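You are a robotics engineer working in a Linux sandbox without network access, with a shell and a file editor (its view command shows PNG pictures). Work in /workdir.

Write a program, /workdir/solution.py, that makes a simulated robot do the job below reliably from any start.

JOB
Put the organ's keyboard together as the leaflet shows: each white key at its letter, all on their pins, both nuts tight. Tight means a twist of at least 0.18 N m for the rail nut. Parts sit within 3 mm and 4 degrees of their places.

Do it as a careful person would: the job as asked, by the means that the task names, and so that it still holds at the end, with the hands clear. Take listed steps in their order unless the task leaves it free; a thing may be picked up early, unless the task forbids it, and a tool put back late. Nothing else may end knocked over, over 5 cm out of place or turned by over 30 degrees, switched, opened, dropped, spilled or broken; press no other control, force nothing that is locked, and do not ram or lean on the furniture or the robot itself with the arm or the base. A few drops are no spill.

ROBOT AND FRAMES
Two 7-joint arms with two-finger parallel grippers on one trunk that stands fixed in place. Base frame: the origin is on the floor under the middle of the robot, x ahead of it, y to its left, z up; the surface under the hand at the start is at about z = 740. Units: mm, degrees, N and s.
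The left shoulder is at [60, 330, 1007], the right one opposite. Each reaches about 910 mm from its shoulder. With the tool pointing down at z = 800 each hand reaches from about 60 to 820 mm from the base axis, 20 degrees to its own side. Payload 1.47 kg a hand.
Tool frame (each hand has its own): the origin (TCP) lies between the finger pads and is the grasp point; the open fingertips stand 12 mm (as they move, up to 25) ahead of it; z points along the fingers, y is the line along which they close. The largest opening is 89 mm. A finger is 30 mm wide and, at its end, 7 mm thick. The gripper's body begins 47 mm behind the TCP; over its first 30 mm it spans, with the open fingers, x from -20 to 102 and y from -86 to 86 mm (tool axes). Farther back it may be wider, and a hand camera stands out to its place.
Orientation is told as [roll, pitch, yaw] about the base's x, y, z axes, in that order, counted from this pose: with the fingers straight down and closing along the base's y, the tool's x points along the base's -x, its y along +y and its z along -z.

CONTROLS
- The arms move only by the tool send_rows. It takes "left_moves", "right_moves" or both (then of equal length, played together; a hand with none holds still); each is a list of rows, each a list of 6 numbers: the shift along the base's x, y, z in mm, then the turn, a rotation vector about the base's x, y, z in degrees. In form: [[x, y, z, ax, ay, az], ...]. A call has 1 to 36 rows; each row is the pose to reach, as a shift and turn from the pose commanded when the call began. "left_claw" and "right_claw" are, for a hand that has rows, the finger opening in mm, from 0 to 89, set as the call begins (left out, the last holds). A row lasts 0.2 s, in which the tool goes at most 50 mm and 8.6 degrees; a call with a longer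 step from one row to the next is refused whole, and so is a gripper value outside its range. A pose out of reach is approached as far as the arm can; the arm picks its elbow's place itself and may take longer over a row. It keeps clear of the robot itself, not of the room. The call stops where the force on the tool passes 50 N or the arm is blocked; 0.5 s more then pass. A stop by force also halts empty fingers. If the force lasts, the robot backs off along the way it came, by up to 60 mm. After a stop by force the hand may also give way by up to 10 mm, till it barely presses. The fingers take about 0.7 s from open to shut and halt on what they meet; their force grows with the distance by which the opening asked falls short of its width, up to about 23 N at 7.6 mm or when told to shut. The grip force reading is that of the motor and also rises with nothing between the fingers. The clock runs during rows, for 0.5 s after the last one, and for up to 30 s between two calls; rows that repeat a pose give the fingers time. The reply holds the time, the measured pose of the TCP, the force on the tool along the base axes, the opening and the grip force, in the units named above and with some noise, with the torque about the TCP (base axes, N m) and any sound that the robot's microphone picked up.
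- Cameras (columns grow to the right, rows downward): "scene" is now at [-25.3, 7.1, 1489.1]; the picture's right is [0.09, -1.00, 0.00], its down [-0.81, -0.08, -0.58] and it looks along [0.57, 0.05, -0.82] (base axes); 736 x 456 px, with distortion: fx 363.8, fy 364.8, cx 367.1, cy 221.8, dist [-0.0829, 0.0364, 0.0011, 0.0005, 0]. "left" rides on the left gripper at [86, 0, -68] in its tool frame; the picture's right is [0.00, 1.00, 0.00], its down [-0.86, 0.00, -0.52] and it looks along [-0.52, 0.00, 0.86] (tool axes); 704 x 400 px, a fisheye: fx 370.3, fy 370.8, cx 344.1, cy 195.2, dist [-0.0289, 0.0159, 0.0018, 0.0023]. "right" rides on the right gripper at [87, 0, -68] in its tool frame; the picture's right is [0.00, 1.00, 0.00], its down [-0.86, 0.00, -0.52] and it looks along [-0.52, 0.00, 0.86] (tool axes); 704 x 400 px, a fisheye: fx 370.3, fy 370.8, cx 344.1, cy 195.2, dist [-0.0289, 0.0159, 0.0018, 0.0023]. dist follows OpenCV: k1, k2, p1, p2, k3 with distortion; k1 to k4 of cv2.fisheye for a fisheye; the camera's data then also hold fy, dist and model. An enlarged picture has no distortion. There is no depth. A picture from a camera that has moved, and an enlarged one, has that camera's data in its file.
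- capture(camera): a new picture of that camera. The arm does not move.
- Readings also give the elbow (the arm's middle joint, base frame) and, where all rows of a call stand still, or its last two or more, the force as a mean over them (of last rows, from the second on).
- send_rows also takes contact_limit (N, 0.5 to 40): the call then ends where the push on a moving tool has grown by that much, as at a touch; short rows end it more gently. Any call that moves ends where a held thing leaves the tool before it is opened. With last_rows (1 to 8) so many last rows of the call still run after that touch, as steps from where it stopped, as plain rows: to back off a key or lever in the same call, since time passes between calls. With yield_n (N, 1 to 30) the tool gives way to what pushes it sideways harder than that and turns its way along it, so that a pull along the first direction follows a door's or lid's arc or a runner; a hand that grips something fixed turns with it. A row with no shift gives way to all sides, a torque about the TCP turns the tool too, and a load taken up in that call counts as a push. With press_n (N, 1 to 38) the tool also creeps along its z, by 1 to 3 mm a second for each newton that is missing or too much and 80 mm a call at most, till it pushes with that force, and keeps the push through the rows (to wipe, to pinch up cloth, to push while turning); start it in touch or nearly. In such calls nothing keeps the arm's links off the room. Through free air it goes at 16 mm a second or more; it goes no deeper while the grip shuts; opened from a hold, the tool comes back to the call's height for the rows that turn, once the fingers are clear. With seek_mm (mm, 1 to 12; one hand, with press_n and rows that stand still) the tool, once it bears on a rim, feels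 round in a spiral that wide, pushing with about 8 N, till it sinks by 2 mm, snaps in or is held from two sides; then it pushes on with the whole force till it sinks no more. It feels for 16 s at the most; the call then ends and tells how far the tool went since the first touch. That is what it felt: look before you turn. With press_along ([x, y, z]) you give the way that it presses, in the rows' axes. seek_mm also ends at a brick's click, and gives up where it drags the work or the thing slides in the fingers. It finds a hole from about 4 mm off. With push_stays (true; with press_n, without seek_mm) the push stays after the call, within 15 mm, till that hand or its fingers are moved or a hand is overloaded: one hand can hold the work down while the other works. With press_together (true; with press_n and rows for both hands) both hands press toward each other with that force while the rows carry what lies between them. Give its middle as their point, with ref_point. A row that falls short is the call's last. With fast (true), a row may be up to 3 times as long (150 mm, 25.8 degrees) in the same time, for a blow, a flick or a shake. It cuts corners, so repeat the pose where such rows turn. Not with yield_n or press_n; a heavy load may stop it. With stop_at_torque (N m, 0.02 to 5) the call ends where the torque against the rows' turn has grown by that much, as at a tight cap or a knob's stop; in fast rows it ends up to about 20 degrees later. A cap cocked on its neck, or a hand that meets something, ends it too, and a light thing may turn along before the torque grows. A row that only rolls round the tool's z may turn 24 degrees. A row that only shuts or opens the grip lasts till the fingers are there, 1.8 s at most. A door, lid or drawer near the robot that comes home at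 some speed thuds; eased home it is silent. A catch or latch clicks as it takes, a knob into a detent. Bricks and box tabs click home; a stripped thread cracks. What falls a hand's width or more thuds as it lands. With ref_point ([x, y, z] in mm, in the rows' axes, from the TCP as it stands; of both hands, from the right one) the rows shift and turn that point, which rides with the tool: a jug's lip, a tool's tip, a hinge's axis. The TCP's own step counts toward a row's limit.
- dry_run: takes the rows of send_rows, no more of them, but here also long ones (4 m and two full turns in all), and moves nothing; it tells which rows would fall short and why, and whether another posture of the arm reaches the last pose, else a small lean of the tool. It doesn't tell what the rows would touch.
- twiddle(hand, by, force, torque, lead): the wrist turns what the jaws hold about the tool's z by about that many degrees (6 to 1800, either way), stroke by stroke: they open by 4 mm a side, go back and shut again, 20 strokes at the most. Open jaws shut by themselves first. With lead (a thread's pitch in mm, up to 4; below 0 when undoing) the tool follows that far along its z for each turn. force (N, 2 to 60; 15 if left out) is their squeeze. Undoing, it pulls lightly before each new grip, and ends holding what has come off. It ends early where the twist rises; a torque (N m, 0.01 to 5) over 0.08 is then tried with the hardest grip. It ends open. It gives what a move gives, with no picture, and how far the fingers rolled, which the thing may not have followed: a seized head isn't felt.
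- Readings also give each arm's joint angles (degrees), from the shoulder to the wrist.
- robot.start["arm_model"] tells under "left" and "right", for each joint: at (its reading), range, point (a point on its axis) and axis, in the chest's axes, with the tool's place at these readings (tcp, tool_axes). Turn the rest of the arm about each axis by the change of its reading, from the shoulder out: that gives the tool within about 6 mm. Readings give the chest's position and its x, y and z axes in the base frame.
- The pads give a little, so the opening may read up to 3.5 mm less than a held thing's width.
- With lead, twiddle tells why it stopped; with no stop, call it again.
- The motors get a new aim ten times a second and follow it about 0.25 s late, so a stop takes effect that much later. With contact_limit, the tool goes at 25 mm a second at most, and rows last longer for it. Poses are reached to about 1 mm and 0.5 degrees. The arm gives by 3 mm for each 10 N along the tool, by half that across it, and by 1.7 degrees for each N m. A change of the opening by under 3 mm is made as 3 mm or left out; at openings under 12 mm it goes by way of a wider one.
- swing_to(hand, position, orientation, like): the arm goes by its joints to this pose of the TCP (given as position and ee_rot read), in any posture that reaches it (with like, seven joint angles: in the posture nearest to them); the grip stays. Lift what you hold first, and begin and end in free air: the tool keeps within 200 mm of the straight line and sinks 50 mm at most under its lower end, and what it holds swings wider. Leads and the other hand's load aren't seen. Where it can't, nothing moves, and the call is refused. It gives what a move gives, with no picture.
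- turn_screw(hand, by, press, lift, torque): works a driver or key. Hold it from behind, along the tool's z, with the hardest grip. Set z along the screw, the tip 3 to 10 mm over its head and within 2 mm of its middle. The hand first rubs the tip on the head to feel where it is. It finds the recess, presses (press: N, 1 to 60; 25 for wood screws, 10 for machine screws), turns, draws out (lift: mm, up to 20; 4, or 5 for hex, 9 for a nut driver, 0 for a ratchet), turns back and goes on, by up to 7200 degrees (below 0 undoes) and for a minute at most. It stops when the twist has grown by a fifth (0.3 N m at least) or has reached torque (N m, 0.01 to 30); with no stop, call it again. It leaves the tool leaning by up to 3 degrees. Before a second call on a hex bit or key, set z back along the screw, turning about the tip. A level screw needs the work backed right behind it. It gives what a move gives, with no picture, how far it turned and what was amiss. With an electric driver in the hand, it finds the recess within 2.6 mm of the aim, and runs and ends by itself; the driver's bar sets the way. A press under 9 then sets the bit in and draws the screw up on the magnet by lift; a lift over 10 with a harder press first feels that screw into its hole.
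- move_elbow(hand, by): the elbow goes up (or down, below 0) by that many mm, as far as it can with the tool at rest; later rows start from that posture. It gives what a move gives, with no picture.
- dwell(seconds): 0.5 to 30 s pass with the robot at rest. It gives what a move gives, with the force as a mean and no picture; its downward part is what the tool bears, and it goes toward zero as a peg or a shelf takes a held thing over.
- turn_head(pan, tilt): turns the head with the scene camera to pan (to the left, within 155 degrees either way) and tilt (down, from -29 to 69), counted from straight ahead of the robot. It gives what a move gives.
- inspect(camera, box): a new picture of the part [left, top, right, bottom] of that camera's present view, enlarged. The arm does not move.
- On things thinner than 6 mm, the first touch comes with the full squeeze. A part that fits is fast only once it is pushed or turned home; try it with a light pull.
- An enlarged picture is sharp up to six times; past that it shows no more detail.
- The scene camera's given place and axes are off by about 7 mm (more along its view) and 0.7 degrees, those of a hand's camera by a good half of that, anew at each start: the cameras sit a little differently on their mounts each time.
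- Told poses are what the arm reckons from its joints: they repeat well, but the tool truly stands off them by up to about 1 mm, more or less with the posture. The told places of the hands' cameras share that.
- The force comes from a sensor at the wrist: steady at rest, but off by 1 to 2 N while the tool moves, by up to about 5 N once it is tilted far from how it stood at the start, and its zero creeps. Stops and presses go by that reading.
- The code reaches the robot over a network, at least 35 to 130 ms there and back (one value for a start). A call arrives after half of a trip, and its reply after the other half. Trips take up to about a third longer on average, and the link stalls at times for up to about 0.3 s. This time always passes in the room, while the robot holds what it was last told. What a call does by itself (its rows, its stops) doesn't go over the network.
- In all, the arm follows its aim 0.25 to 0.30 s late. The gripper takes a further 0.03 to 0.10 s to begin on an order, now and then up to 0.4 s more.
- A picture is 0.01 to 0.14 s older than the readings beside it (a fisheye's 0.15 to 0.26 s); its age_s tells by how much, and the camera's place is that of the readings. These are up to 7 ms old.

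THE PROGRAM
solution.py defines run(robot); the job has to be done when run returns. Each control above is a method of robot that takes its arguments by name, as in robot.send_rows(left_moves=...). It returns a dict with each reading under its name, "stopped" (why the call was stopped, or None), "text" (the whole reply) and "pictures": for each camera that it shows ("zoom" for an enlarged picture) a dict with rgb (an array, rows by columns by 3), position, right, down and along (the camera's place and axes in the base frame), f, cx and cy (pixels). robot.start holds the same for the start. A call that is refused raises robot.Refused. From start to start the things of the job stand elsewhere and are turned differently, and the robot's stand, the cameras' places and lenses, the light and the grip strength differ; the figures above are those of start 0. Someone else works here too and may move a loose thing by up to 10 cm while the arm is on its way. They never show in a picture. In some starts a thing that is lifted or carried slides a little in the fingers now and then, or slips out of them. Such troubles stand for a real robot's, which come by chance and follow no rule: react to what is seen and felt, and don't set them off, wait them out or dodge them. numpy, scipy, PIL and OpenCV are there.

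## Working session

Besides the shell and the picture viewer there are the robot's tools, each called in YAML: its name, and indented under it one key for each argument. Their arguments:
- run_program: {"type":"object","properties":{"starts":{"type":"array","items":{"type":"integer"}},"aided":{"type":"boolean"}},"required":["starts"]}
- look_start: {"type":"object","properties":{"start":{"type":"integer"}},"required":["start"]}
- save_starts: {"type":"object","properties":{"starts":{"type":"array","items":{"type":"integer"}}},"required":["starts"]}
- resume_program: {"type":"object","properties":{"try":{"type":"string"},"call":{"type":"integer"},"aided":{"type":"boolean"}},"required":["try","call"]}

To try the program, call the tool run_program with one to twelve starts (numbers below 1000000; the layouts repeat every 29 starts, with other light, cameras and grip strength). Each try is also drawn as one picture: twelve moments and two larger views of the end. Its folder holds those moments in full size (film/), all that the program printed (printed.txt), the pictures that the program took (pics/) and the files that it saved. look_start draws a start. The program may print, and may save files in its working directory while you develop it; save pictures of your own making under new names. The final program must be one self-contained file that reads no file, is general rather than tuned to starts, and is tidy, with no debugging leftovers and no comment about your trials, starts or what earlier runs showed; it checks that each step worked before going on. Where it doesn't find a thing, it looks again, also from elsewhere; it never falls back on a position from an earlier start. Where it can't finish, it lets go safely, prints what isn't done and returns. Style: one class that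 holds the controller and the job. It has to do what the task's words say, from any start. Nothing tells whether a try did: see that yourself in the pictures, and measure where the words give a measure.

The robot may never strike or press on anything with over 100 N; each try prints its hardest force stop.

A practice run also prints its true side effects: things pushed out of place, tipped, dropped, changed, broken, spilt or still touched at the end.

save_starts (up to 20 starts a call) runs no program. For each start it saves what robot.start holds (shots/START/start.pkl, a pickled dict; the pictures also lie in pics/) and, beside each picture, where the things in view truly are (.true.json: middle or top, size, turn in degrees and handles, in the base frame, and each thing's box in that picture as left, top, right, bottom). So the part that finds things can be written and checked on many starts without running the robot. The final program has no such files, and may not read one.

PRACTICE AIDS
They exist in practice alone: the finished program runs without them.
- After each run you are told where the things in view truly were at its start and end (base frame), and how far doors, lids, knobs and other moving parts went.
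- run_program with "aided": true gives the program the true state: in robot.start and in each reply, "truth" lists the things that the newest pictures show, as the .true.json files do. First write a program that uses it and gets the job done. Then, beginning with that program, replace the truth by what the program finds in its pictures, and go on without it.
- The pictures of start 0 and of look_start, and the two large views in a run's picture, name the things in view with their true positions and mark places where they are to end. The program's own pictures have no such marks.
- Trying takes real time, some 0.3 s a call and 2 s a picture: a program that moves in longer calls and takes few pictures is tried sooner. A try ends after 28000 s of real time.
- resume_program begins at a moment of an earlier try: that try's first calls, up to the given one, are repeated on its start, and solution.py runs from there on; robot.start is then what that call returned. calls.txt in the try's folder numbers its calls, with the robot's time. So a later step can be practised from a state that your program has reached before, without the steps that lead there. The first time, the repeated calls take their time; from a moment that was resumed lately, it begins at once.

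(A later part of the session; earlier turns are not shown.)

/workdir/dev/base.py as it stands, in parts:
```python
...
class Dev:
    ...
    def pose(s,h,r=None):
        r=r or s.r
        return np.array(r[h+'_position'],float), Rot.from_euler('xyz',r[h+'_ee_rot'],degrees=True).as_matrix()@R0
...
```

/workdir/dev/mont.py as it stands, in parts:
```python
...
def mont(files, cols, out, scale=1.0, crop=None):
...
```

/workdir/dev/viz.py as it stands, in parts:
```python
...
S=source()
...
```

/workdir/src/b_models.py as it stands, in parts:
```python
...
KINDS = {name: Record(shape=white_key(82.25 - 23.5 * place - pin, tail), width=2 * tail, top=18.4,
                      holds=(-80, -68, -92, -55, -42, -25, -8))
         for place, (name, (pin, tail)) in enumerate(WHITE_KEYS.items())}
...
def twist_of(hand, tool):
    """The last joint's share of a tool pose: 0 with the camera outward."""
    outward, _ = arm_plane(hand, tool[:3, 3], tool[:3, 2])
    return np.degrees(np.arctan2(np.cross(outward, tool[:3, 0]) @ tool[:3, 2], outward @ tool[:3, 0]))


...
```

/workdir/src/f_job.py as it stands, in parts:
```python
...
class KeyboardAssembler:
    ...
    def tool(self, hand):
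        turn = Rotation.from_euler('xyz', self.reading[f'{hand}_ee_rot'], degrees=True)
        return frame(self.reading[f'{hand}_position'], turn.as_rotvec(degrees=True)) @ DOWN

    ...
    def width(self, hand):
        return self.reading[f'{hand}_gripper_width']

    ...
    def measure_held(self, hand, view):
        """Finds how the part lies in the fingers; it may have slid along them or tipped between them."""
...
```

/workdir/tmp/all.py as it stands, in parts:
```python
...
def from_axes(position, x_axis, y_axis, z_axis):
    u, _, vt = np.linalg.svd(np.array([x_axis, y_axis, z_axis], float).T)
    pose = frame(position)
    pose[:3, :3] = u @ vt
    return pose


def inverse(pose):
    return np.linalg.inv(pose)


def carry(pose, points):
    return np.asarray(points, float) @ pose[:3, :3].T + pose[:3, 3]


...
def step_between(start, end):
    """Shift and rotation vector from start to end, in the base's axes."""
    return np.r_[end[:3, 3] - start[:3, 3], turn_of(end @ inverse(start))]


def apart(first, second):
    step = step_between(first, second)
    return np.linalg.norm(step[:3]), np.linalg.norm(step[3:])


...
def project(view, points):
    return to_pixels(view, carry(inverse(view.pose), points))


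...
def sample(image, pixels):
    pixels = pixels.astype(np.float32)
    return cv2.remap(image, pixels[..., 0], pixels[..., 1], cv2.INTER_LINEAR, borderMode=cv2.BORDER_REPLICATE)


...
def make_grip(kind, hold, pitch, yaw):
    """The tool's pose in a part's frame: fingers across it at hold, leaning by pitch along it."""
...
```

```bash
cd /workdir && cat src/c_vision.py src/d_finding.py src/e_plan.py
```

```text
# ---------------------------------------------------------------- fitting models to pictures

def make_view(picture):
    return Record(rgb=np.asarray(picture['rgb'], np.float32), f=picture['f'],
                  centre=np.array([picture['cx'], picture['cy']]),
                  pose=from_axes(picture['position'], picture['right'], picture['down'], picture['along']))


def stitch(views, f):
    """One picture from several that were taken from one place; later ones lie on top."""
    whole = views[0]
    size = np.ceil(np.array(whole.rgb.shape[1::-1]) * f / whole.f).astype(int)
    result = Record(rgb=np.zeros((size[1], size[0], 3), np.float32), f=f,
                    centre=whole.centre * f / whole.f, pose=whole.pose)
    for view in views:
        warp = np.c_[np.eye(2) * f / view.f, result.centre - view.centre * f / view.f]
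        inside = np.pad(np.ones(np.subtract(view.rgb.shape[:2], 6), np.uint8), 3)
        covered = cv2.warpAffine(inside, warp, size, flags=cv2.INTER_NEAREST) > 0
        result.rgb[covered] = cv2.warpAffine(view.rgb, warp, size, flags=cv2.INTER_CUBIC)[covered]
    result.rgb.clip(0, 255, out=result.rgb)
    return result


def to_pixels(view, in_camera):
    return view.f * in_camera[..., :2] / np.maximum(in_camera[..., 2:], 1) + view.centre


def project(view, points):
    return to_pixels(view, carry(inverse(view.pose), points))


def on_level(view, pixels, z):
    rays = np.c_[(np.asarray(pixels, float) - view.centre) / view.f, np.ones(len(pixels))] @ view.pose[:3, :3].T
    return view.pose[:3, 3] + rays * (z - view.pose[2, 3]) / np.minimum(rays[:, 2:], -1e-3)


def sample(image, pixels):
    pixels = pixels.astype(np.float32)
    return cv2.remap(image, pixels[..., 0], pixels[..., 1], cv2.INTER_LINEAR, borderMode=cv2.BORDER_REPLICATE)


def in_picture(view, pixels, border=0):
    return ((pixels >= border) & (pixels < np.subtract(view.rgb.shape[1::-1], border + 1))).all(-1)


def hidden(view, points, things):
    """Which points lie behind the solids of the things, given as (shape, pose)."""
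    covered = np.zeros(len(points), bool)
    for shape, pose in things:
        back = inverse(pose)
        local, eye = carry(back, points), carry(back, view.pose[:3, 3])
        for planes in shape.planes:
            depth = local @ planes[:, :3].T + planes[:, 3] + 0.15
            slope = (eye - local) @ planes[:, :3].T
            cut = -depth / np.where(abs(slope) < 1e-9, 1e-9, slope)
            enter, leave = np.where(slope < 0, cut, 0).max(1), np.where(slope >= 0, cut, 1).min(1)
            covered |= np.maximum(enter, 0) < np.minimum(leave, 1)
    return covered


def visible_edges(view, shape, pose, blockers):
    points = carry(pose, shape.points)
    seen = in_picture(view, project(view, points), 4) & (carry(inverse(view.pose), points)[:, 2] > 20)
    seen[seen] = ~hidden(view, points[seen], [(shape, pose), *blockers])
    return shape.points[seen], shape.directions[seen]


def edge_normals(view, to_camera, points, directions):
    pixels = to_pixels(view, carry(to_camera, points))
    tangents = unit(to_pixels(view, carry(to_camera, points + 0.1 * directions)) - pixels + 1e-12)
    return pixels, tangents, tangents[:, ::-1] * (1, -1)


def edge_maps(rgb, blur):
    """How edge-like each pixel is, for eight directions of the edge's normal."""
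    smooth = cv2.GaussianBlur(rgb, (0, 0), 1)
    light = smooth.mean(2) + 25
    dx, dy = (cv2.Sobel(smooth, -1, *order, scale=1 / 8) for order in ((1, 0), (0, 1)))
    xx, xy, yy = (dx * dx).sum(2), (dx * dy).sum(2), (dy * dy).sum(2)
    strength = np.sqrt(xx + yy) / light
    strength = strength ** 2 / (strength ** 2 + 0.07 ** 2)
    angle = np.arctan2(2 * xy, xx - yy) / 2
    return np.array([cv2.GaussianBlur(strength * np.cos(angle - k * np.pi / 8) ** 12, (0, 0), blur)
                     for k in range(8)], np.float32)


def search(view, shape, pose, blockers, offsets):
    """The pose whose edges match best among all combinations of six lists of offsets."""
    points, directions = visible_edges(view, shape, pose, blockers)
    if len(points) < 8:
        return pose
    every = slice(None, None, max(1, len(points) // 130))
    points, directions = points[every], directions[every]
    to_camera = inverse(view.pose) @ pose
    normals = edge_normals(view, to_camera, points, directions)[2]
    bins = np.rint(np.arctan2(normals[:, 1], normals[:, 0]) * 8 / np.pi).astype(int) % 8
    shifts = np.array(list(itertools.product(*offsets[:3])), float)
    turns = np.array(list(itertools.product(*offsets[3:])), float)
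    moved = (shifts @ to_camera[:3, :3].T).astype(np.float32)[:, None]
    pixels = np.array([to_pixels(view, moved + carry(nudged(to_camera, np.r_[0, 0, 0, turn], shape.middle), points))
                       for turn in turns], np.float32)
    pixels = np.rint(pixels).clip(0, np.subtract(view.rgb.shape[1::-1], 1)).astype(np.int32)
    (left, top), (right, bottom) = pixels.min((0, 1, 2)), pixels.max((0, 1, 2))
    stride = max([np.diff(values[:2])[0] for values in offsets[:3] if len(values) > 1] + [1])
    scale = view.f / np.linalg.norm(carry(to_camera, points.mean(0)))
    maps = edge_maps(view.rgb[top:bottom + 1, left:right + 1], max(1.0, 0.5 * stride * scale))
    scores = maps[bins, pixels[..., 1] - top, pixels[..., 0] - left].mean(2)
    turn, shift = np.unravel_index(scores.argmax(), scores.shape)
    return nudged(pose, np.r_[shifts[shift], turns[turn]], shape.middle)


def nearest_edges(view, pixels, tangents, normals, reach):
    """Sub-pixel distance along each normal to a picture edge, and that edge's weight."""
    steps = np.arange(-reach - 2, reach + 2.1, 0.5)
    across = pixels[:, None] + steps[:, None] * normals[:, None]
    profile = np.mean([sample(view.rgb, across + k * tangents[:, None]) for k in range(-2, 3)], axis=0)
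    slope = 2 * np.linalg.norm(ndimage.gaussian_filter1d(profile, 1.4, axis=1, order=1), axis=2)
    contrast = slope / (ndimage.gaussian_filter1d(profile.mean(2), 3, axis=1) + 30)
    peaks = (slope >= np.roll(slope, 1, 1)) & (slope > np.roll(slope, -1, 1)) & (abs(steps) <= reach)
    merit = np.where(peaks & (contrast > 0.025), np.sqrt(contrast) * np.exp(-(steps / reach) ** 2), 0)
    row, best = np.arange(len(pixels)), merit.argmax(1).clip(1, len(steps) - 2)
    before, peak, after = (slope[row, best + k] for k in (-1, 0, 1))
    distance = steps[best] + 0.25 * ((before - after) / np.minimum(before - 2 * peak + after, -1e-6)).clip(-1, 1)
    return distance, np.minimum(contrast[row, best] / 0.1, 1) * (merit.max(1) > 0)


def fit(view, shape, pose, blockers, leeway, reaches=(6, 4, 3, 2, 2), expected=None):
    """Refines a pose on the picture's edges. Leeway is its likely error from the expected pose.

    Returns the pose, the share of the visible model edges that the picture bears out,
    and how many edge points were visible.
    """
    expected = pose if expected is None else expected
    stiffness = np.diag(1 / np.square(leeway))
    for index, reach in enumerate((*reaches, 2)):
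        if index in (0, len(reaches) - 1):
            points, directions = visible_edges(view, shape, pose, blockers)
        if len(points) < 8:
            return Record(pose=pose, support=0.0, seen=0)
        to_camera = inverse(view.pose) @ pose
        pixels, tangents, normals = edge_normals(view, to_camera, points, directions)
        distance, weight = nearest_edges(view, pixels, tangents, normals, reach)
        if index == len(reaches):
            return Record(pose=pose, support=np.mean(weight * np.exp(-(distance / 0.9) ** 2)), seen=len(points))
        local = carry(to_camera, points)
        pull = np.c_[normals, -(normals * local[:, :2]).sum(1) / local[:, 2]] * view.f / local[:, 2:]
        pull = pull @ to_camera[:3, :3]
        jacobian = np.c_[pull, np.radians(np.cross(points - shape.middle, pull))]
        weight = weight / (1 + (distance / (0.25 * reach)) ** 2) / 1.5
        drift = inverse(pose) @ expected
        drift = np.r_[carry(drift, shape.middle) - shape.middle, turn_of(drift)]
        change = np.linalg.solve(stiffness + jacobian.T @ (jacobian * weight[:, None]),
                                 stiffness @ drift + jacobian.T @ (weight * distance))
        pose = nudged(pose, change, shape.middle)


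# ---------------------------------------------------------------- finding things on the table

CELL = 3.0
GRID = np.stack(np.meshgrid(np.arange(150, 1250, CELL), np.arange(-900, 1000, CELL), indexing='ij'), -1)
PART_LEVEL = TABLE + 16
ON_TABLE = (8, 8, 1.5, 0.4, 0.4, 5)
STILL = (0,)


def top_view(view, z):
    points = np.dstack([GRID, np.full(GRID.shape[:2], z)])
    pixels = project(view, points)
    return sample(cv2.GaussianBlur(view.rgb, (0, 0), 1), pixels), in_picture(view, pixels)


def cells(points):
    """Column and row of points in a top view."""
    return np.rint((np.asarray(points)[..., :2] - GRID[0, 0]) / CELL)[..., ::-1].astype(np.int32)


def blobs(mask, opening):
    """The connected pieces of a mask that are at least opening cells wide, largest first."""
    mask = cv2.morphologyEx(mask.astype(np.uint8), cv2.MORPH_OPEN, np.ones((opening, opening), np.uint8))
    count, labels, stats, _ = cv2.connectedComponentsWithStats(mask)
    return (labels == label for label in sorted(range(1, count), key=lambda label: -stats[label, 4]))


def shadow_of(view, things, z, margin):
    """The cells of a top view at height z that the things cover in the picture."""
    mask = np.zeros(GRID.shape[:2], np.uint8)
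    for shape, pose in things:
        for solid in shape.solids:
            corners = on_level(view, project(view, carry(pose, solid)), z).clip(-5000, 5000)
            cv2.fillConvexPoly(mask, cv2.convexHull(cells(corners)), 1)
    return cv2.dilate(mask, np.ones((2 * margin + 1,) * 2, np.uint8)) > 0


def tones(rgb, seen):
    """Lightness and warmth as logarithms against the blue table top nearby, and where that top is."""
    logs = np.log(rgb + 8)
    light, warmth = logs.mean(2), logs[..., 0] - logs[..., 2]
    bare = seen & (warmth < min(-0.05, 0.4 * np.percentile(warmth[seen], 10)))
    if bare.sum() < 100:
        raise Trouble('the table top is not in view')
    bare &= abs(light - np.median(light[bare])) < 0.9
    weight = cv2.blur(bare.astype(np.float32), (51, 51)) + 1e-3
    light, warmth = (tone - (cv2.blur(tone * bare, (51, 51)) + 1e-3 * np.median(tone[bare])) / weight
                     for tone in (light, warmth))
    return light, warmth, bare


def find_table(view):
    """The table top's lowest and highest x and y."""
    top = GRID[next(blobs(tones(*top_view(view, TABLE))[2], 5))]
    return np.percentile(top, 0.3, axis=0), np.percentile(top, 99.7, axis=0)


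def find_bed(view):
    rgb, seen = top_view(view, TABLE + FELT)
    red = seen & (rgb[..., 0] > 2.2 * rgb[..., 1]) & (rgb[..., 0] > 50)
    red = cv2.morphologyEx(red.astype(np.uint8), cv2.MORPH_CLOSE, np.ones((5, 5), np.uint8))
    for felt in itertools.islice(blobs(red, 7), 6):
        (x, y), sides, angle = cv2.minAreaRect(GRID[felt].astype(np.float32))
        if abs(max(sides) - 190) < 30 and abs(min(sides) - 78) < 25:
            pose = flat(x, y, TABLE, (angle + 45) % 90 - 45) @ flat(116)
            pose = search(view, BED, pose, [], (around(9, 1.5), around(9, 1.5), around(12, 4), STILL, STILL, around(3, 1)))
            found = fit(view, BED, pose, [], (10, 10, 10, 1, 1, 2))
            if found.support > 0.3:
                return found.pose
    raise Trouble('the organ is not in view')


def find_leaflet(view, bed_pose):
    rgb, seen = top_view(view, TABLE)
    light, warmth, _ = tones(rgb, seen)
    behind = (GRID[..., 0] > bed_pose[0, 3] - 80) & (abs(GRID[..., 1] - bed_pose[1, 3]) < 480)
    paper = (seen & behind & (light > 0.5) & (warmth < 0.9)).astype(np.uint8)
    paper = ndimage.binary_fill_holes(cv2.morphologyEx(paper, cv2.MORPH_CLOSE, np.ones((3, 3), np.uint8)))
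    for sheet in itertools.islice(blobs(paper, 9), 2):
        points = GRID[sheet]
        left, right = (points[np.argmax(points @ (-1, side))] for side in (0.7, -0.7))
        pose = flat(*(left + right) / 2, TABLE, np.degrees(np.arctan2(right[0] - left[0], left[1] - right[1])))
        blockers = [(BED, bed_pose)]
        pose = search(view, LEAFLET, pose, blockers, (around(24, 3), around(24, 3), STILL, STILL, STILL, around(6, 1)))
        found = fit(view, LEAFLET, pose, blockers, (10, 10, 3, 0.5, 2, 3))
        if abs(np.linalg.norm(left - right) - LEAFLET.size[1]) < 70:
            return found.pose
    raise Trouble('the leaflet is not in view')


def best_bar(evidence, length, width):
    """Where and how turned a bar covers most evidence: share, x, y, yaw."""
    best, half = (0, 0, 0, 0), int(length / 2 / CELL) + 2
    evidence = cv2.GaussianBlur(evidence.astype(np.float32), (0, 0), 1)
    for yaw in range(0, 180, 5) if length > 2 * width else STILL:
        along, across = np.tensordot(flat(yaw=-yaw)[:2, :2], np.mgrid[-half:half + 1, -half:half + 1] * CELL, 1)
        kernel = ((abs(along) <= length / 2) & (abs(across) <= width / 2)).astype(np.float32)
        _, share, _, (column, row) = cv2.minMaxLoc(cv2.filter2D(evidence, -1, kernel / kernel.sum()))
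        best = max(best, (share, *GRID[row, column], yaw))
    return best


def match(view, names, middle, blockers, reach, leeway=ON_TABLE):
    """Fits each of the named kinds round a pose of their middle; best first."""
    along, across, swing = reach
    offsets = around(along, 1.5), around(across, 1.5), STILL, STILL, STILL, around(swing, 1.5)
    fits = []
    for name in names:
        shape = KINDS[name].shape
        pose = search(view, shape, middle @ frame(-shape.middle * (1, 1, 0)), blockers, offsets)
        found = fit(view, shape, pose, blockers, leeway)
        found.name = name
        fits.append(found)
    return sorted(fits, key=lambda found: -found.support)


def middle_of(name, pose):
    return pose @ frame(KINDS[name].shape.middle * (1, 1, 0))


def solids_of(parts):
    return [(KINDS[part.name].shape, part.pose) for part in parts]


def find_alike(view, names, count, evidence, blockers):
    """Up to count parts of kinds that look alike, tried where the evidence for them is strongest."""
    length = min(KINDS[name].shape.size[0] for name in names)
    width = 20 if length < 50 else 11
    evidence, found = evidence.copy(), []
    for _ in range(2 * count + 3):
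        share, x, y, yaw = best_bar(evidence, length, width)
        if share < (0.3 if len(found) < count else 0.8):
            break
        guesses = [flat(x, y, TABLE, yaw + turn) for turn in ((0, 180) if 100 < length < 200 else STILL)]
        reach = (30, 18, 4.5) if length > 200 else (15, 13.5, 6)
        best = max((match(view, names, guess, blockers + solids_of(found), reach)[0] for guess in guesses),
                   key=lambda each: each.support)
        covered = shadow_of(view, solids_of([best]), PART_LEVEL, 0)
        if best.support > 0.42 and covered.any() and evidence[covered].mean() > 0.25:
            found.append(best)
            evidence[shadow_of(view, solids_of([best]), PART_LEVEL, 2)] = 0
        else:
            ends = cells(carry(guesses[0], [(-length / 2, 0, 0), (length / 2, 0, 0)])).tolist()
            cv2.line(evidence, *ends, 0, int(width / CELL) + 3)
    return sorted(found, key=lambda each: -each.support)[:count]


def ramp(tone, low, high):
    return np.clip((tone - low) / (high - low), 0, 1).astype(np.float32)


def find_parts(view, wanted, fixtures, table):
    """The loose parts in a picture, given the names wanted, and points on whatever else stands about."""
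    rgb, seen = top_view(view, PART_LEVEL)
    light, warmth, _ = tones(rgb, seen)
    free = seen & ((GRID > table[0] + 15) & (GRID < table[1] - 15)).all(2) & ~shadow_of(view, fixtures, PART_LEVEL, 2)
    foreign = np.maximum(ramp(abs(light), 0.1, 0.5), ramp(abs(warmth), 0.08, 0.35))
    brown = ramp(warmth, 0.35, 0.65) * ramp(light, 0.4, 0.1)
    looks = ((WHITE_KEYS, ramp(light, 0.25, 0.55)), (('rail', 'strip'), brown),
             (('black',), foreign * (1 - 0.6 * brown) * ramp(light, 0.3, 0.1)), (('nut',), foreign))
    parts, bulky = [], np.zeros_like(free)
    for names, evidence in looks:
        if 'nut' in names:
            bulky = functools.reduce(np.logical_or, blobs(free & (foreign > 0.7), 16), bulky)
            free &= ~ndimage.binary_dilation(bulky, iterations=6)
        alike = [name for name in wanted if name in names]
        if alike:
            parts += find_alike(view, sorted(set(alike)), len(alike), evidence * free, fixtures + solids_of(parts))
            free &= ~shadow_of(view, solids_of(parts), PART_LEVEL, 2)
    return parts, ring(GRID[::2, ::2][bulky[::2, ::2]], TABLE + 75)


# ---------------------------------------------------------------- grips and seats

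LOOK_OPENING = 50
LOOK_HEIGHT = 70


def make_grip(kind, hold, pitch, yaw):
    """The tool's pose in a part's frame: fingers across it at hold, leaning by pitch along it."""
    lean = np.sin(np.radians(pitch))
    depth = min(8 + 10 * abs(lean), kind.top - 2.5)
    anchor = 14 * lean
    height = kind.top - depth + (15 - abs(anchor)) * abs(lean)
    return (flat(hold, 0, height, yaw) @ frame(turn=(0, pitch, 0)) @ DOWN
            @ frame((anchor, 0, -tips_ahead(kind.width))))


@functools.lru_cache(maxsize=None)
def grips_for(name):
    """All grips on a kind of part, the steadiest first."""
    kind = KINDS[name]
    yaws = range(0, 360, 30) if name == 'nut' else (0, 180)
    grips = [Record(pose=make_grip(kind, hold, pitch, yaw), hold=hold, pitch=pitch,
                    cost=abs(pitch) + 0.2 * abs(hold - kind.holds[0]))
             for hold in kind.holds for yaw in yaws
             for pitch in (0, 8, -8, 16, -16, 25, -25, 35, -35, 45, -45)]
    return sorted(grips, key=lambda grip: grip.cost)


def seats_in_order():
    """The leaflet's steps: what goes where on the bed, and from how high above it is let down."""
    def seat(label, name, pose, entry, turns=1, bias=0.0):
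        return Record(label=label, name=name, entry=entry, bias=bias,
                      poses=[pose @ flat(yaw=360 * k / turns) for k in range(turns)])

    seats = [seat(f'key {name}', name, flat(0, pin, FELT), PIN_TOP + 5 - FELT, bias=0 if name == 'C' else -0.4)
             for name, (pin, _) in WHITE_KEYS.items()]
    seats += [seat(f'black key {number}', 'black', flat(0, pin, FELT), PIN_TOP + 7 - FELT)
              for number, pin in enumerate(BLACK_PINS, 1)]
    seats += [seat('front strip', 'strip', flat(-168.95, 0, 12, 90), 33, 2),
              seat('hold-down rail', 'rail', flat(STUD_X, 0, POST_TOP, 90), STUD_TOP + 5 - POST_TOP, 2)]
    return seats + [seat(f'{side} nut', 'nut', flat(STUD_X, y, THREAD_TOP), STUD_TOP + 5 - THREAD_TOP, 12)
                    for side, y in (('left', STUD_Y), ('right', -STUD_Y))]


def misplaced(name, pose, place):
    """How far a part's worst end is from where it would be at a place."""
    shape = KINDS[name].shape
    ends = [(0, 0, 0), (0, 0, 16)] if name == 'nut' else shape.middle + np.outer((0.5, -0.5), (shape.size[0], 0, 0))
    return carry(pose, ends) - carry(place, ends)


def gap(shape, pose, room):
    """The free distance between a shape and the table, the walls and the room's points with their margins."""
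    corners = carry(pose, shape.corners)
    free = min(corners[:, 2].min() - TABLE, room.walls[1][0] - corners[:, 0].max(),
               corners[:, 1].min() - room.walls[0][1], room.walls[1][1] - corners[:, 1].max(), 30)
    near = room.points[((room.points[:, :3] > corners.min(0) - 40) & (room.points[:, :3] < corners.max(0) + 40)).all(1)]
    if len(near):
        outside = np.maximum(abs(carry(inverse(pose), near[:, :3])[:, None] - shape.centres) - shape.halves, 0)
        free = min(free, (np.sqrt(np.square(outside).sum(2).min(1)) - near[:, 3]).min())
    return free
```

```bash
cd /workdir && cat dev/tail.py dev/build.py dev/viz.py dev/mont.py && tail -30 runs/016_start0/calls.txt | cut -c1-250
```

```text
# ======== development harness ========
import pickle, time, base64, zlib, traceback
np.set_printoptions(precision=2, suppress=True, linewidth=200)
DEV = Record(calls=0, n=0, t0=time.time(), job=None, fits=[], views={})
_fit = fit
def fit(view, shape, pose, blockers, *a, **k):
    r = _fit(view, shape, pose, blockers, *a, **k)
    if getattr(view, 'tag', None): DEV.fits.append((view, shape, r, blockers))
    return r
def _name(shape):
    return 'bed' if shape is BED else next((n for n, k in KINDS.items() if k.shape is shape), '?')
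def _flush():
    if not DEV.fits: return
    view = DEV.fits[0][0]; best = {}
    for v, s, r, b in DEV.fits:
        k = s is BED
        if k not in best or r.support > best[k][1].support: best[k] = (s, r, b)
    print('   fit', view.tag, ' '.join(f'{_name(s)}:{r.support:.2f}' + (f'/{r.seen}' if any(r is x[1] for x in best.values()) else '') for v, s, r, b in DEV.fits))
    im = np.ascontiguousarray((255 * (view.rgb / 255) ** .75).astype(np.uint8)[..., ::-1])
    for k, (s, r, b) in best.items():
        for u in project(view, carry(r.pose, visible_edges(view, s, r.pose, b)[0])): cv2.circle(im, (int(u[0] + .5), int(u[1] + .5)), 1, (255, 255, 0) if k else (0, 255, 0), -1)
    cv2.imwrite(f'fit_{view.tag}.jpg', im, [cv2.IMWRITE_JPEG_QUALITY, 88]); DEV.fits = []
class Spy:
    def __init__(s, robot): s.r = robot; s.start = robot.start; s.Refused = robot.Refused
    def __getattr__(s, name):
        def call(**k):
            _flush(); DEV.calls += 1
            r = getattr(s.r, name)(**k)
            if r.get('stopped') and 'as much as was asked' not in r['stopped']: print('   STOP', DEV.calls, r['stopped'][:140])
            if name in ('move_elbow', 'swing_to'): print('   ', name, DEV.calls, _j(DEV.job, k['hand']), '->', np.round(r[k['hand'] + '_joint angles']).astype(int).tolist(), np.round(np.subtract(r[k['hand'] + '_position'], DEV.job.reading[k['hand'] + '_position']), 1))
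            if r.get('sound'): print('   SOUND', DEV.calls, r['sound'])
            for line in r.get('text', '').split('\n'):
                if any(w in line for w in ('thud', 'crack', 'click', 'hear')): print('   HEARD', DEV.calls, line[:120])
            return r
        return call
def _state(job): return {k: v for k, v in job.__dict__.items() if k != 'robot'}
def _wrap(name, show):
    old = getattr(KeyboardAssembler, name)
    def new(self, *a, **k):
        t = time.time(); r = old(self, *a, **k); _flush()
        text = show(self, r, *a, **k)
        if text is not None: print(f'[{DEV.calls} t={self.reading["t"]:.0f} real={time.time() - DEV.t0:.0f}] {name}: {text}')
        return r
    setattr(KeyboardAssembler, name, new)
def _tag(self, view, hand, points):
    view.tag = f'{DEV.calls:04d}'
    pickle.dump(dict(state=_light(self), hand=hand, f=view.f, centre=view.centre, pose=view.pose), open(f'view_{view.tag}.pkl', 'wb'))
def _light(self):
    s = _state(self); s['reading'] = {k: v for k, v in s['reading'].items() if k not in ('pictures', 'truth', 'arm_model')}
    s['lenses'] = {c: {k: v for k, v in p.items() if k != 'rgb'} for c, p in s['lenses'].items()}
    return s
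def _j(self, h): return np.round(self.reading[h + '_joint angles']).astype(int).tolist()
_wrap('close_up', _tag)
_wrap('calibrate', lambda s, r, h: f'{h} bed {r} mount {s.mount[h][:3, 3]} {turn_of(s.mount[h])}')
_wrap('take_stock', lambda s, r, v: ' '.join(f'{p.name}{middle_of(p.name, p.pose)[:2, 3].round().astype(int).tolist()}{p.support:.2f}' for p in s.loose) + f' clutter {len(s.clutter)}')
_wrap('pick_up', lambda s, p, *a: f'{p.part.name} {p.hand} hold {p.grip.hold} pitch {p.grip.pitch} skew {p.skew} twist {twist_of(p.hand, p.tool):.0f} direct {p.seat_pose is not None} width {s.reading[p.hand + "_gripper_width"]} slid {step_between(inverse(p.grip.pose), inverse(s.held.grip))} {_j(s, p.hand)}')
_wrap('settle', lambda s, r, h, place: f'{misplaced(s.held.name, s.tool(h) @ inverse(s.held.grip), place).ravel()} {_j(s, h)}')
_wrap('lower', lambda s, r, h, t, l: f'left {r:.1f} F {s.reading[h + "_force"]} stop {bool(s.reading["stopped"])}' if s.held or s.reading['stopped'] else None)
_wrap('bed_in', lambda s, r, *a: f'{step_between(s.bed, r)}')
_wrap('find_on_seat', lambda s, r, h, n, p: f'{n} {None if r is None else misplaced(n, r, p).ravel()}')
_old_fill = KeyboardAssembler.fill
def _fill(self, seat):
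    pickle.dump(_light(self), open(f'state_{DEV.calls:04d}.pkl', 'wb')); print(f'--- {seat.label} (call {DEV.calls})')
    return _old_fill(self, seat)
KeyboardAssembler.fill = _fill
def run(robot):
    import builtins; log = open('log.txt', 'w', buffering=1); global print
    print = lambda *a: builtins.print(*a, file=log)
    spy = Spy(robot)
    if RESUME is None: job = KeyboardAssembler(spy)
    else:
        job = KeyboardAssembler.__new__(KeyboardAssembler); job.__dict__.update(pickle.loads(zlib.decompress(base64.b64decode(RESUME)))); job.robot = spy
        DEV.calls = RESUME_CALL; job.get_bearings = lambda: None
    DEV.job = job
    try: (EXTRA or type(job).run)(job)
    except Exception: print(traceback.format_exc(limit=-4)); builtins.print(traceback.format_exc(limit=-1))
    finally: _flush()
EXTRA = None
"build.py final | dev [RUN CALL] [extra.py]"
import sys,glob,base64,zlib
src=''.join(open(f).read() for f in sorted(glob.glob('/workdir/src/*.py')))
if sys.argv[1]=='dev':
    a=[x for x in sys.argv[2:] if not x.endswith('.py')]
    src+=open('/workdir/dev/tail.py').read()
    if a: src+=f"RESUME={base64.b64encode(zlib.compress(open(f'/workdir/runs/{a[0]}/state_{int(a[1]):04d}.pkl','rb').read()))!r}\nRESUME_CALL={int(a[1])}\n"
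    else: src+='RESUME=None\n'
    for x in sys.argv[2:]:
        if x.endswith('.py'): src+=open(x).read()
open('/workdir/solution.py','w').write(src); compile(src,'solution.py','exec')
import sys,pickle,glob,time; sys.path[:0]=['/workdir','/workdir/dev']
import numpy as np, cv2
from mont import mont
np.set_printoptions(precision=2,suppress=True,linewidth=200)
def source(*parts):
    import types
    m=types.ModuleType('S'); exec(compile(''.join(open(f).read() for f in sorted(glob.glob('/workdir/src/*.py'))),'/workdir/tmp/all.py','exec'),m.__dict__)
    open('/workdir/tmp/all.py','w').write(''.join(open(f).read() for f in sorted(glob.glob('/workdir/src/*.py'))))
    return m
S=source()
def bgr(view,gamma=.75): return np.ascontiguousarray((255*(np.clip(view.rgb,0,255)/255)**gamma).astype(np.uint8)[...,::-1])
def draw(im,view,shape,pose,blockers=(),col=(0,255,0),k=1,r=1):
    P,_=S.visible_edges(view,shape,pose,list(blockers))
    for u in S.project(view,S.carry(pose,P)): cv2.circle(im,tuple(np.rint((u+.5)*k-.5).astype(int).tolist()),r,col,-1) if r else im.__setitem__((int(u[1]*k+.5),int(u[0]*k+.5)),col)
def survey(run):
    import cam
    d=pickle.load(open(f'/workdir/runs/{run}/survey.pkl','rb')); w=d['wide']
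    f=w['f']*.93; U,V=np.meshgrid(np.arange(736),np.arange(454))
    uv=cam.proj_c(w,np.stack([(U-367.5)/f,(V-226.5)/f,np.ones_like(U)],-1)).astype(np.float32)
    whole=dict(w,rgb=cv2.remap(w['rgb'],uv[...,0],uv[...,1],cv2.INTER_CUBIC),f=f,cx=367.5,cy=226.5)
    return S.stitch([S.make_view(p) for p in [whole]+d['tiles']],1100),d['truth']
RUNS=['012_start1','012_start16']+[f'013_start{s}' for s in (2,8,9,13,17,18)]
import sys, cv2, numpy as np
def mont(files, cols, out, scale=1.0, crop=None):
    ims=[]
    for f in files:
        im=cv2.imread(f) if isinstance(f,str) else f
        if crop: im=im[crop[1]:crop[3],crop[0]:crop[2]]
        if scale!=1: im=cv2.resize(im,None,fx=scale,fy=scale,interpolation=cv2.INTER_AREA if scale<1 else cv2.INTER_CUBIC)
        ims.append(im)
    h=max(i.shape[0] for i in ims); w=max(i.shape[1] for i in ims)
    rows=(len(ims)+cols-1)//cols
    M=np.zeros((rows*h,cols*w,3),np.uint8)
    for k,i in enumerate(ims):
        if i.ndim==2: i=cv2.cvtColor(i,cv2.COLOR_GRAY2BGR)
        M[k//cols*h:k//cols*h+i.shape[0],k%cols*w:k%cols*w+i.shape[1]]=i
    cv2.imwrite(out,M)
if __name__=='__main__':
    mont(sys.argv[4:],int(sys.argv[2]),sys.argv[1],float(sys.argv[3]))
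67 148.0 s move_elbow
68 152.9 s send_rows
69 152.9 s inspect
70 154.3 s send_rows
71 157.1 s send_rows
72 158.1 s send_rows
73 159.9 s send_rows
74 160.9 s send_rows
75 160.9 s inspect
76 163.6 s send_rows
77 165.3 s send_rows
78 166.6 s move_elbow
79 169.6 s send_rows
80 177.5 s send_rows
81 178.3 s send_rows
82 178.4 s inspect
83 180.4 s send_rows
84 184.4 s send_rows
85 185.4 s send_rows
86 187.2 s send_rows
87 187.3 s inspect
88 195.8 s send_rows
89 197.2 s send_rows
90 197.3 s inspect
91 199.3 s send_rows
92 200.3 s send_rows
93 201.3 s send_rows
94 202.3 s send_rows
95 203.2 s send_rows
96 203.5 s inspect
```

```bash
cd /workdir && python3 dev/mont.py tmp/m.png 2 1.0 runs/016_start0/fit_0082.jpg runs/016_start0/fit_0087.jpg runs/016_start0/fit_0090.jpg runs/016_start0/fit_0096.jpg && python3 -c "
import cv2; print(cv2.imread('tmp/m.png').shape)"
```

```text
(1408, 1408, 3)
```

View /workdir/tmp/m.png

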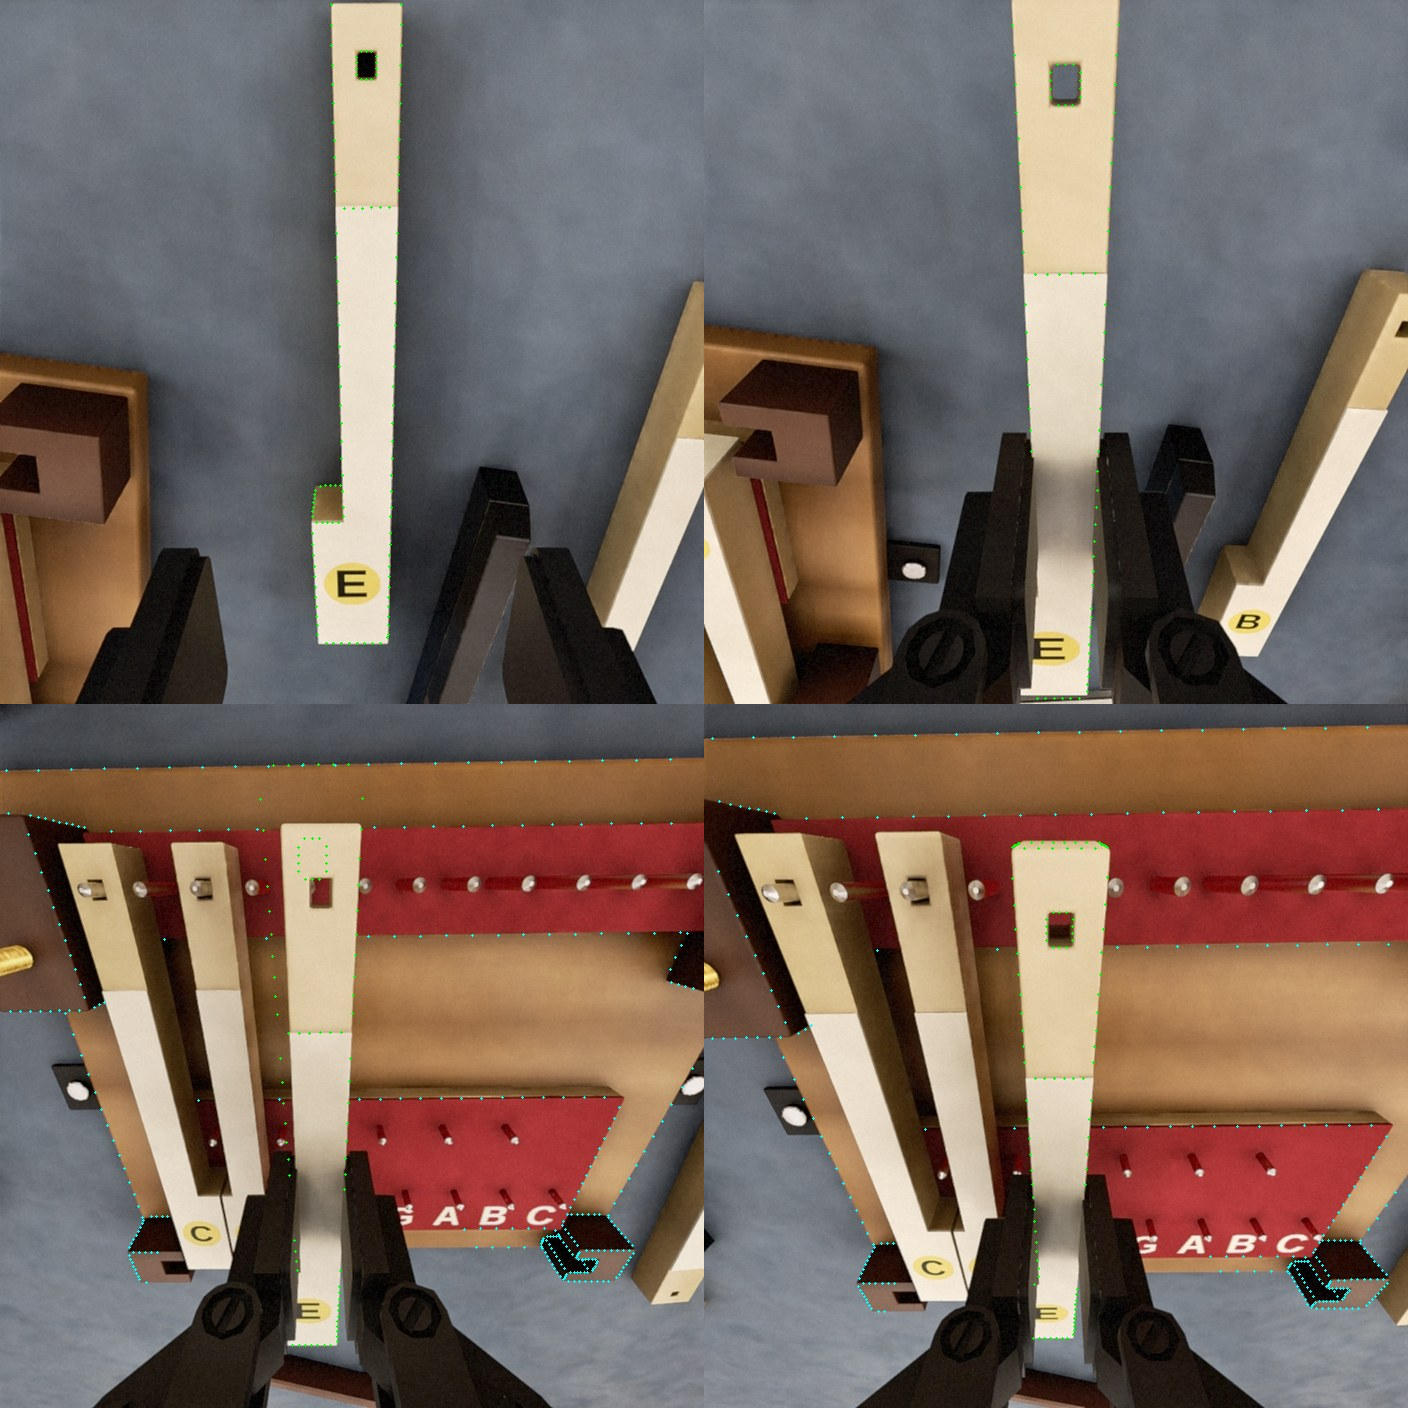

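```bash
cd /workdir && ls runs/016_start0/pics | tail -12 && cat > dev/replay.py <<'E'
from viz import *
from PIL import Image
import json
def load(run,call):
    d=pickle.load(open(f'/workdir/runs/{run}/view_{call:04d}.pkl','rb'))
    job=S.KeyboardAssembler.__new__(S.KeyboardAssembler); job.__dict__.update(d['state'])
    best=None
    for f in sorted(glob.glob(f'/workdir/runs/{run}/pics/*.json')):
        j=json.load(open(f))
        if abs(j['f']-d['f'])<1e-3*d['f']:
            v=S.from_axes(j['position'],j['right'],j['down'],j['along'])@job.mount[d['hand']]
            e=abs(v-d['pose']).max()
            if best is None or e<best[0]: best=(e,f)
    rgb=np.asarray(Image.open(best[1][:-5]+'.png').convert('RGB'),np.float32)
    return job,d['hand'],S.Record(rgb=rgb,f=d['f'],centre=d['centre'],pose=d['pose'])
E
cat > dev/t1.py <<'E'
from replay import *
for c in (87,90,96):
    job,hand,view=load('016_start0',c)
    g0=S.make_grip(S.KINDS['E'],-80,0,0); g1=S.make_grip(S.KINDS['E'],-80,0,180)
    g=min((g0,g1),key=lambda g:S.apart(g,job.held.grip)[1])
    print(c,'before',S.step_between(g,job.held.grip), job.width(hand), job.reading[hand+'_grip_force'])
    job.measure_held(hand,view)
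    print(c,'after',S.step_between(g,job.held.grip))
E
python3 dev/t1.py
```

```text
088_zoom.json
088_zoom.png
094_zoom.json
094_zoom.png
103_zoom.json
103_zoom.png
109_zoom.json
109_zoom.png
113_zoom.json
113_zoom.png
119_zoom.json
119_zoom.png
87 before [0. 0. 0. 0. 0. 0.] 13.2 23.2
87 after [-0.04 -1.31  0.18  0.03 -0.44 -0.19]
90 before [-0.04 -1.31  0.18  0.03 -0.44 -0.19] 13.2 22.9
90 after [-3.36  0.05 -7.75  0.    3.89 -0.49]
96 before [-3.36  0.05 -7.75  0.    3.89 -0.49] 13.2 23.0
96 after [ 3.84  0.98 -0.48 -0.15  8.65 -0.06]
```

```bash
cd /workdir && cat > dev/t2.py <<'E'
from replay import *
ims=[]
for c in (45,47,87,90,96):
    job,hand,view=load('016_start0',c)
    # warp to the tool-fixed camera
    cam=job.tool(hand)@S.HAND_CAMERA
    U,V=np.meshgrid(np.arange(280),np.arange(800))
    rays=np.dstack([(U-140)/700,(V-430)/700,np.ones_like(U)])*100
    raw=S.Record(**vars(view)); raw.pose=view.pose@S.inverse(job.mount[hand])
    print(c,hand,S.step_between(cam,raw.pose),view.f,view.centre)
    im=S.sample(view.rgb,S.project(raw,S.carry(S.from_axes(raw.pose[:3,3],*cam[:3,:3].T),rays)))
    im=bgr(S.Record(rgb=im),.6); im[::6,140]=(0,255,0); im[::100,::4]=(255,255,0); ims.append(im)
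mont(ims,5,'tmp/m.png')
E
python3 dev/t2.py
```

```text
45 right [ 0.21 -1.18  0.2  -0.04  0.08  0.  ] 489.8 [345.9 363.8]
47 right [ 0.04 -1.23  0.1  -0.04  0.08  0.  ] 394.5 [187.  396.7]
87 right [-0.68 -1.24  0.05 -0.07 -0.02  0.09] 489.8 [357.9 363.8]
90 right [ 0.48 -0.87  0.3  -0.05  0.16  0.01] 363.2 [317.9 395.6]
96 right [ 0.44 -1.06 -0.09 -0.05  0.15 -0.01] 362.3 [351.9 419.3]
```

View /workdir/tmp/m.png

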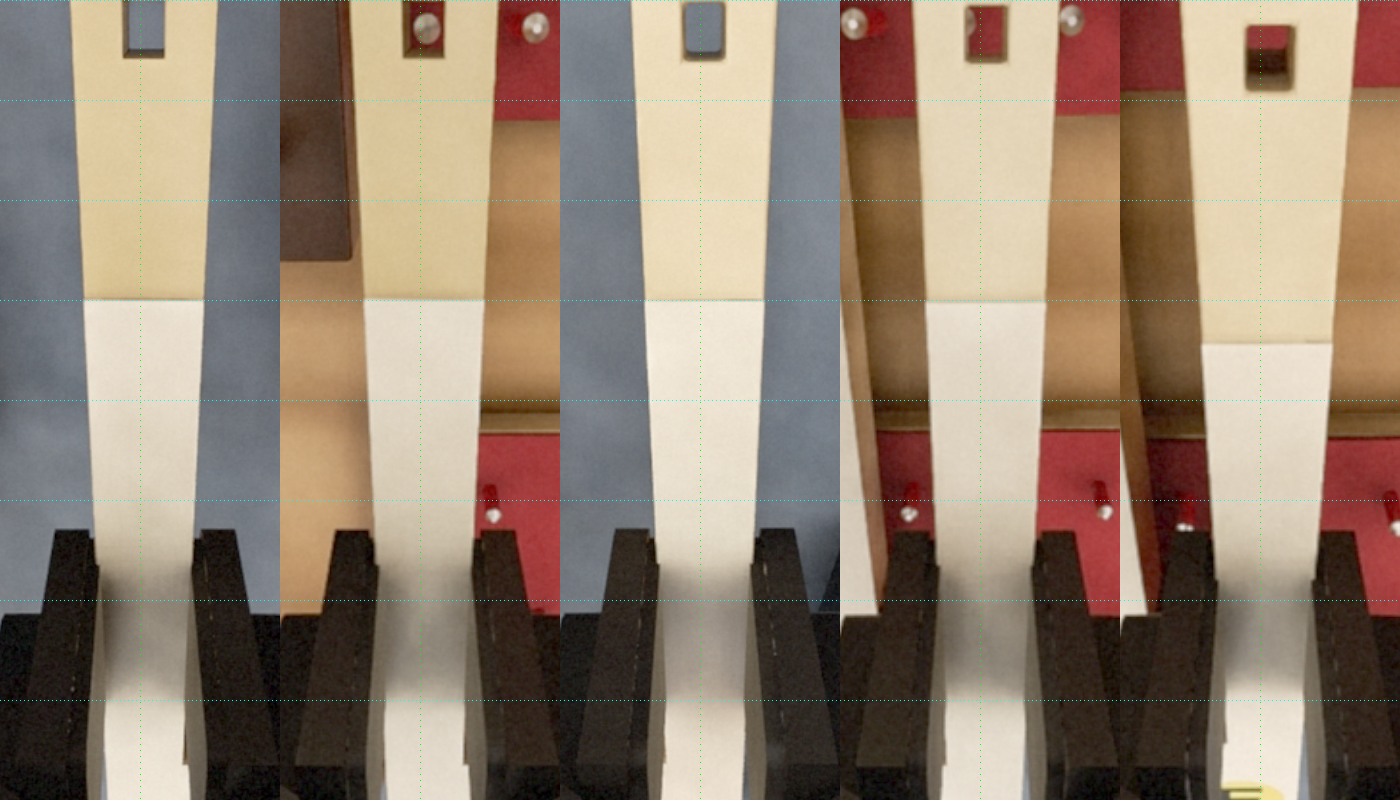

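```bash
cd /workdir && cat > dev/t3.py <<'E'
from replay import *
import os
for f in sorted(glob.glob('runs/016_start0/view_*.pkl')):
    c=int(f[-8:-4]); d=pickle.load(open(f,'rb')); job=S.KeyboardAssembler.__new__(S.KeyboardAssembler); job.__dict__.update(d['state']); hand=d['hand']
    raw=d['pose']@S.inverse(job.mount[hand]); t=job.tool(hand); cam=t@S.HAND_CAMERA
    print(c,hand,t[:3,3].round(),round(S.twist_of(hand,t)),S.step_between(cam,raw),S.step_between(job.aim[hand],t))
E
python3 dev/t3.py; cat runs/016_start0/pics/113_zoom.json; ls runs/016_start0/pics | head -20
```

```text
13 left [648. -16. 890.] -133 [ 0.8   0.95 -0.15 -0.15  0.    0.03] [-0.33 -0.05  0.5   0.12 -0.08 -0.06]
16 left [650. -18. 896.] -45 [ 1.44  0.63  0.45 -0.08  0.13  0.09] [-0.51  0.4  -0.07  0.02 -0.1  -0.23]
18 left [629. -53. 896.] 45 [1.08 0.13 0.45 0.02 0.07 0.  ] [ 0.09 -0.07 -0.07 -0.28 -0.16  0.12]
21 left [626. -52. 890.] 133 [ 0.37  0.34  0.35 -0.06  0.01  0.05] [ 0.2   0.03  0.5  -0.22  0.05  0.14]
27 right [628. -35. 890.] -133 [-0.82 -0.69 -0.15 -0.06  0.05 -0.  ] [ 0.84  0.53  0.1   0.22  0.03 -0.17]
29 right [665. -16. 890.] -43 [ 0.43 -0.42  0.1  -0.13  0.11  0.01] [ 0.27  0.52 -0.3   0.    0.    0.03]
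31 right [683. -55. 890.] 43 [ 0.47 -0.99 -0.15 -0.04  0.1   0.04] [-0.05  0.19 -0.3   0.03  0.09  0.03]
33 right [646. -74. 889.] 133 [-0.3  -1.31  0.1   0.02  0.07 -0.01] [ 0.52 -0.1  -0.8   0.19 -0.07  0.13]
40 right [ 568. -328.  845.] 9 [ 0.31 -0.68  0.4  -0.04  0.09  0.01] [ 0.19 -0.28  0.23  0.28  0.07  0.32]
45 right [ 566. -328.  817.] 9 [ 0.21 -1.18  0.2  -0.04  0.08  0.  ] [ 0.32 -0.    0.43  0.29  0.14  0.05]
47 right [661.  37. 832.] 32 [ 0.04 -1.23  0.1  -0.04  0.08  0.  ] [ 0.2  -0.17  0.86  0.35 -0.22  0.01]
55 right [660.  36. 847.] 32 [ 0.3  -0.9   0.3  -0.08  0.13  0.02] [-0.3  -0.22  1.   -0.14  0.11 -0.06]
60 left [523. 282. 844.] -15 [ 1.94  0.37  0.6  -0.04  0.15  0.03] [-0.77 -0.65 -0.59 -0.01 -0.15  0.09]
66 left [522. 283. 816.] -14 [ 1.86  0.58  0.25 -0.1   0.15  0.03] [ 0.26 -0.04  0.26  0.12  0.12 -0.16]
69 left [660.   8. 830.] -29 [ 1.82  0.3   0.15 -0.1   0.14  0.02] [-0.18  0.3  -0.08 -0.06 -0.16  0.09]
75 left [661.   8. 855.] -29 [ 1.52  0.1   0.35 -0.07  0.15 -0.02] [-0.5 -0.4 -0.2  0.   0.  -0. ]
82 right [554. 138. 846.] -146 [-0.51 -1.07 -0.1  -0.07 -0.03 -0.03] [-0.56 -0.57  0.92 -0.11 -0.02 -0.09]
87 right [553. 137. 817.] -145 [-0.68 -1.24  0.05 -0.07 -0.02  0.09] [-0.68 -0.17  0.15 -0.12 -0.21 -0.34]
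90 right [660. -22. 832.] 28 [ 0.48 -0.87  0.3  -0.05  0.16  0.01] [-0.38 -0.44  0.72  0.17  0.04 -0.34]
96 right [658. -21. 820.] 28 [ 0.44 -1.06 -0.09 -0.05  0.15 -0.01] [ 0.68  0.04  0.39  0.03 -0.27  0.08]
{"position": [746.0, -23.6, 900.8], "right": [-0.0103, -0.9999, -0.0025], "down": [-0.8587, 0.0075, 0.5125], "along": [-0.5124, 0.0074, -0.8587], "f": 363.2, "cx": 317.9, "cy": 395.6, "age_s": 0.23}000_left.json
000_left.png
000_right.json
000_right.png
000_scene.json
000_scene.png
007_zoom.json
007_zoom.png
008_zoom.json
008_zoom.png
009_zoom.json
009_zoom.png
010_zoom.json
010_zoom.png
011_zoom.json
011_zoom.png
012_zoom.json
012_zoom.png
013_zoom.json
013_zoom.png
```

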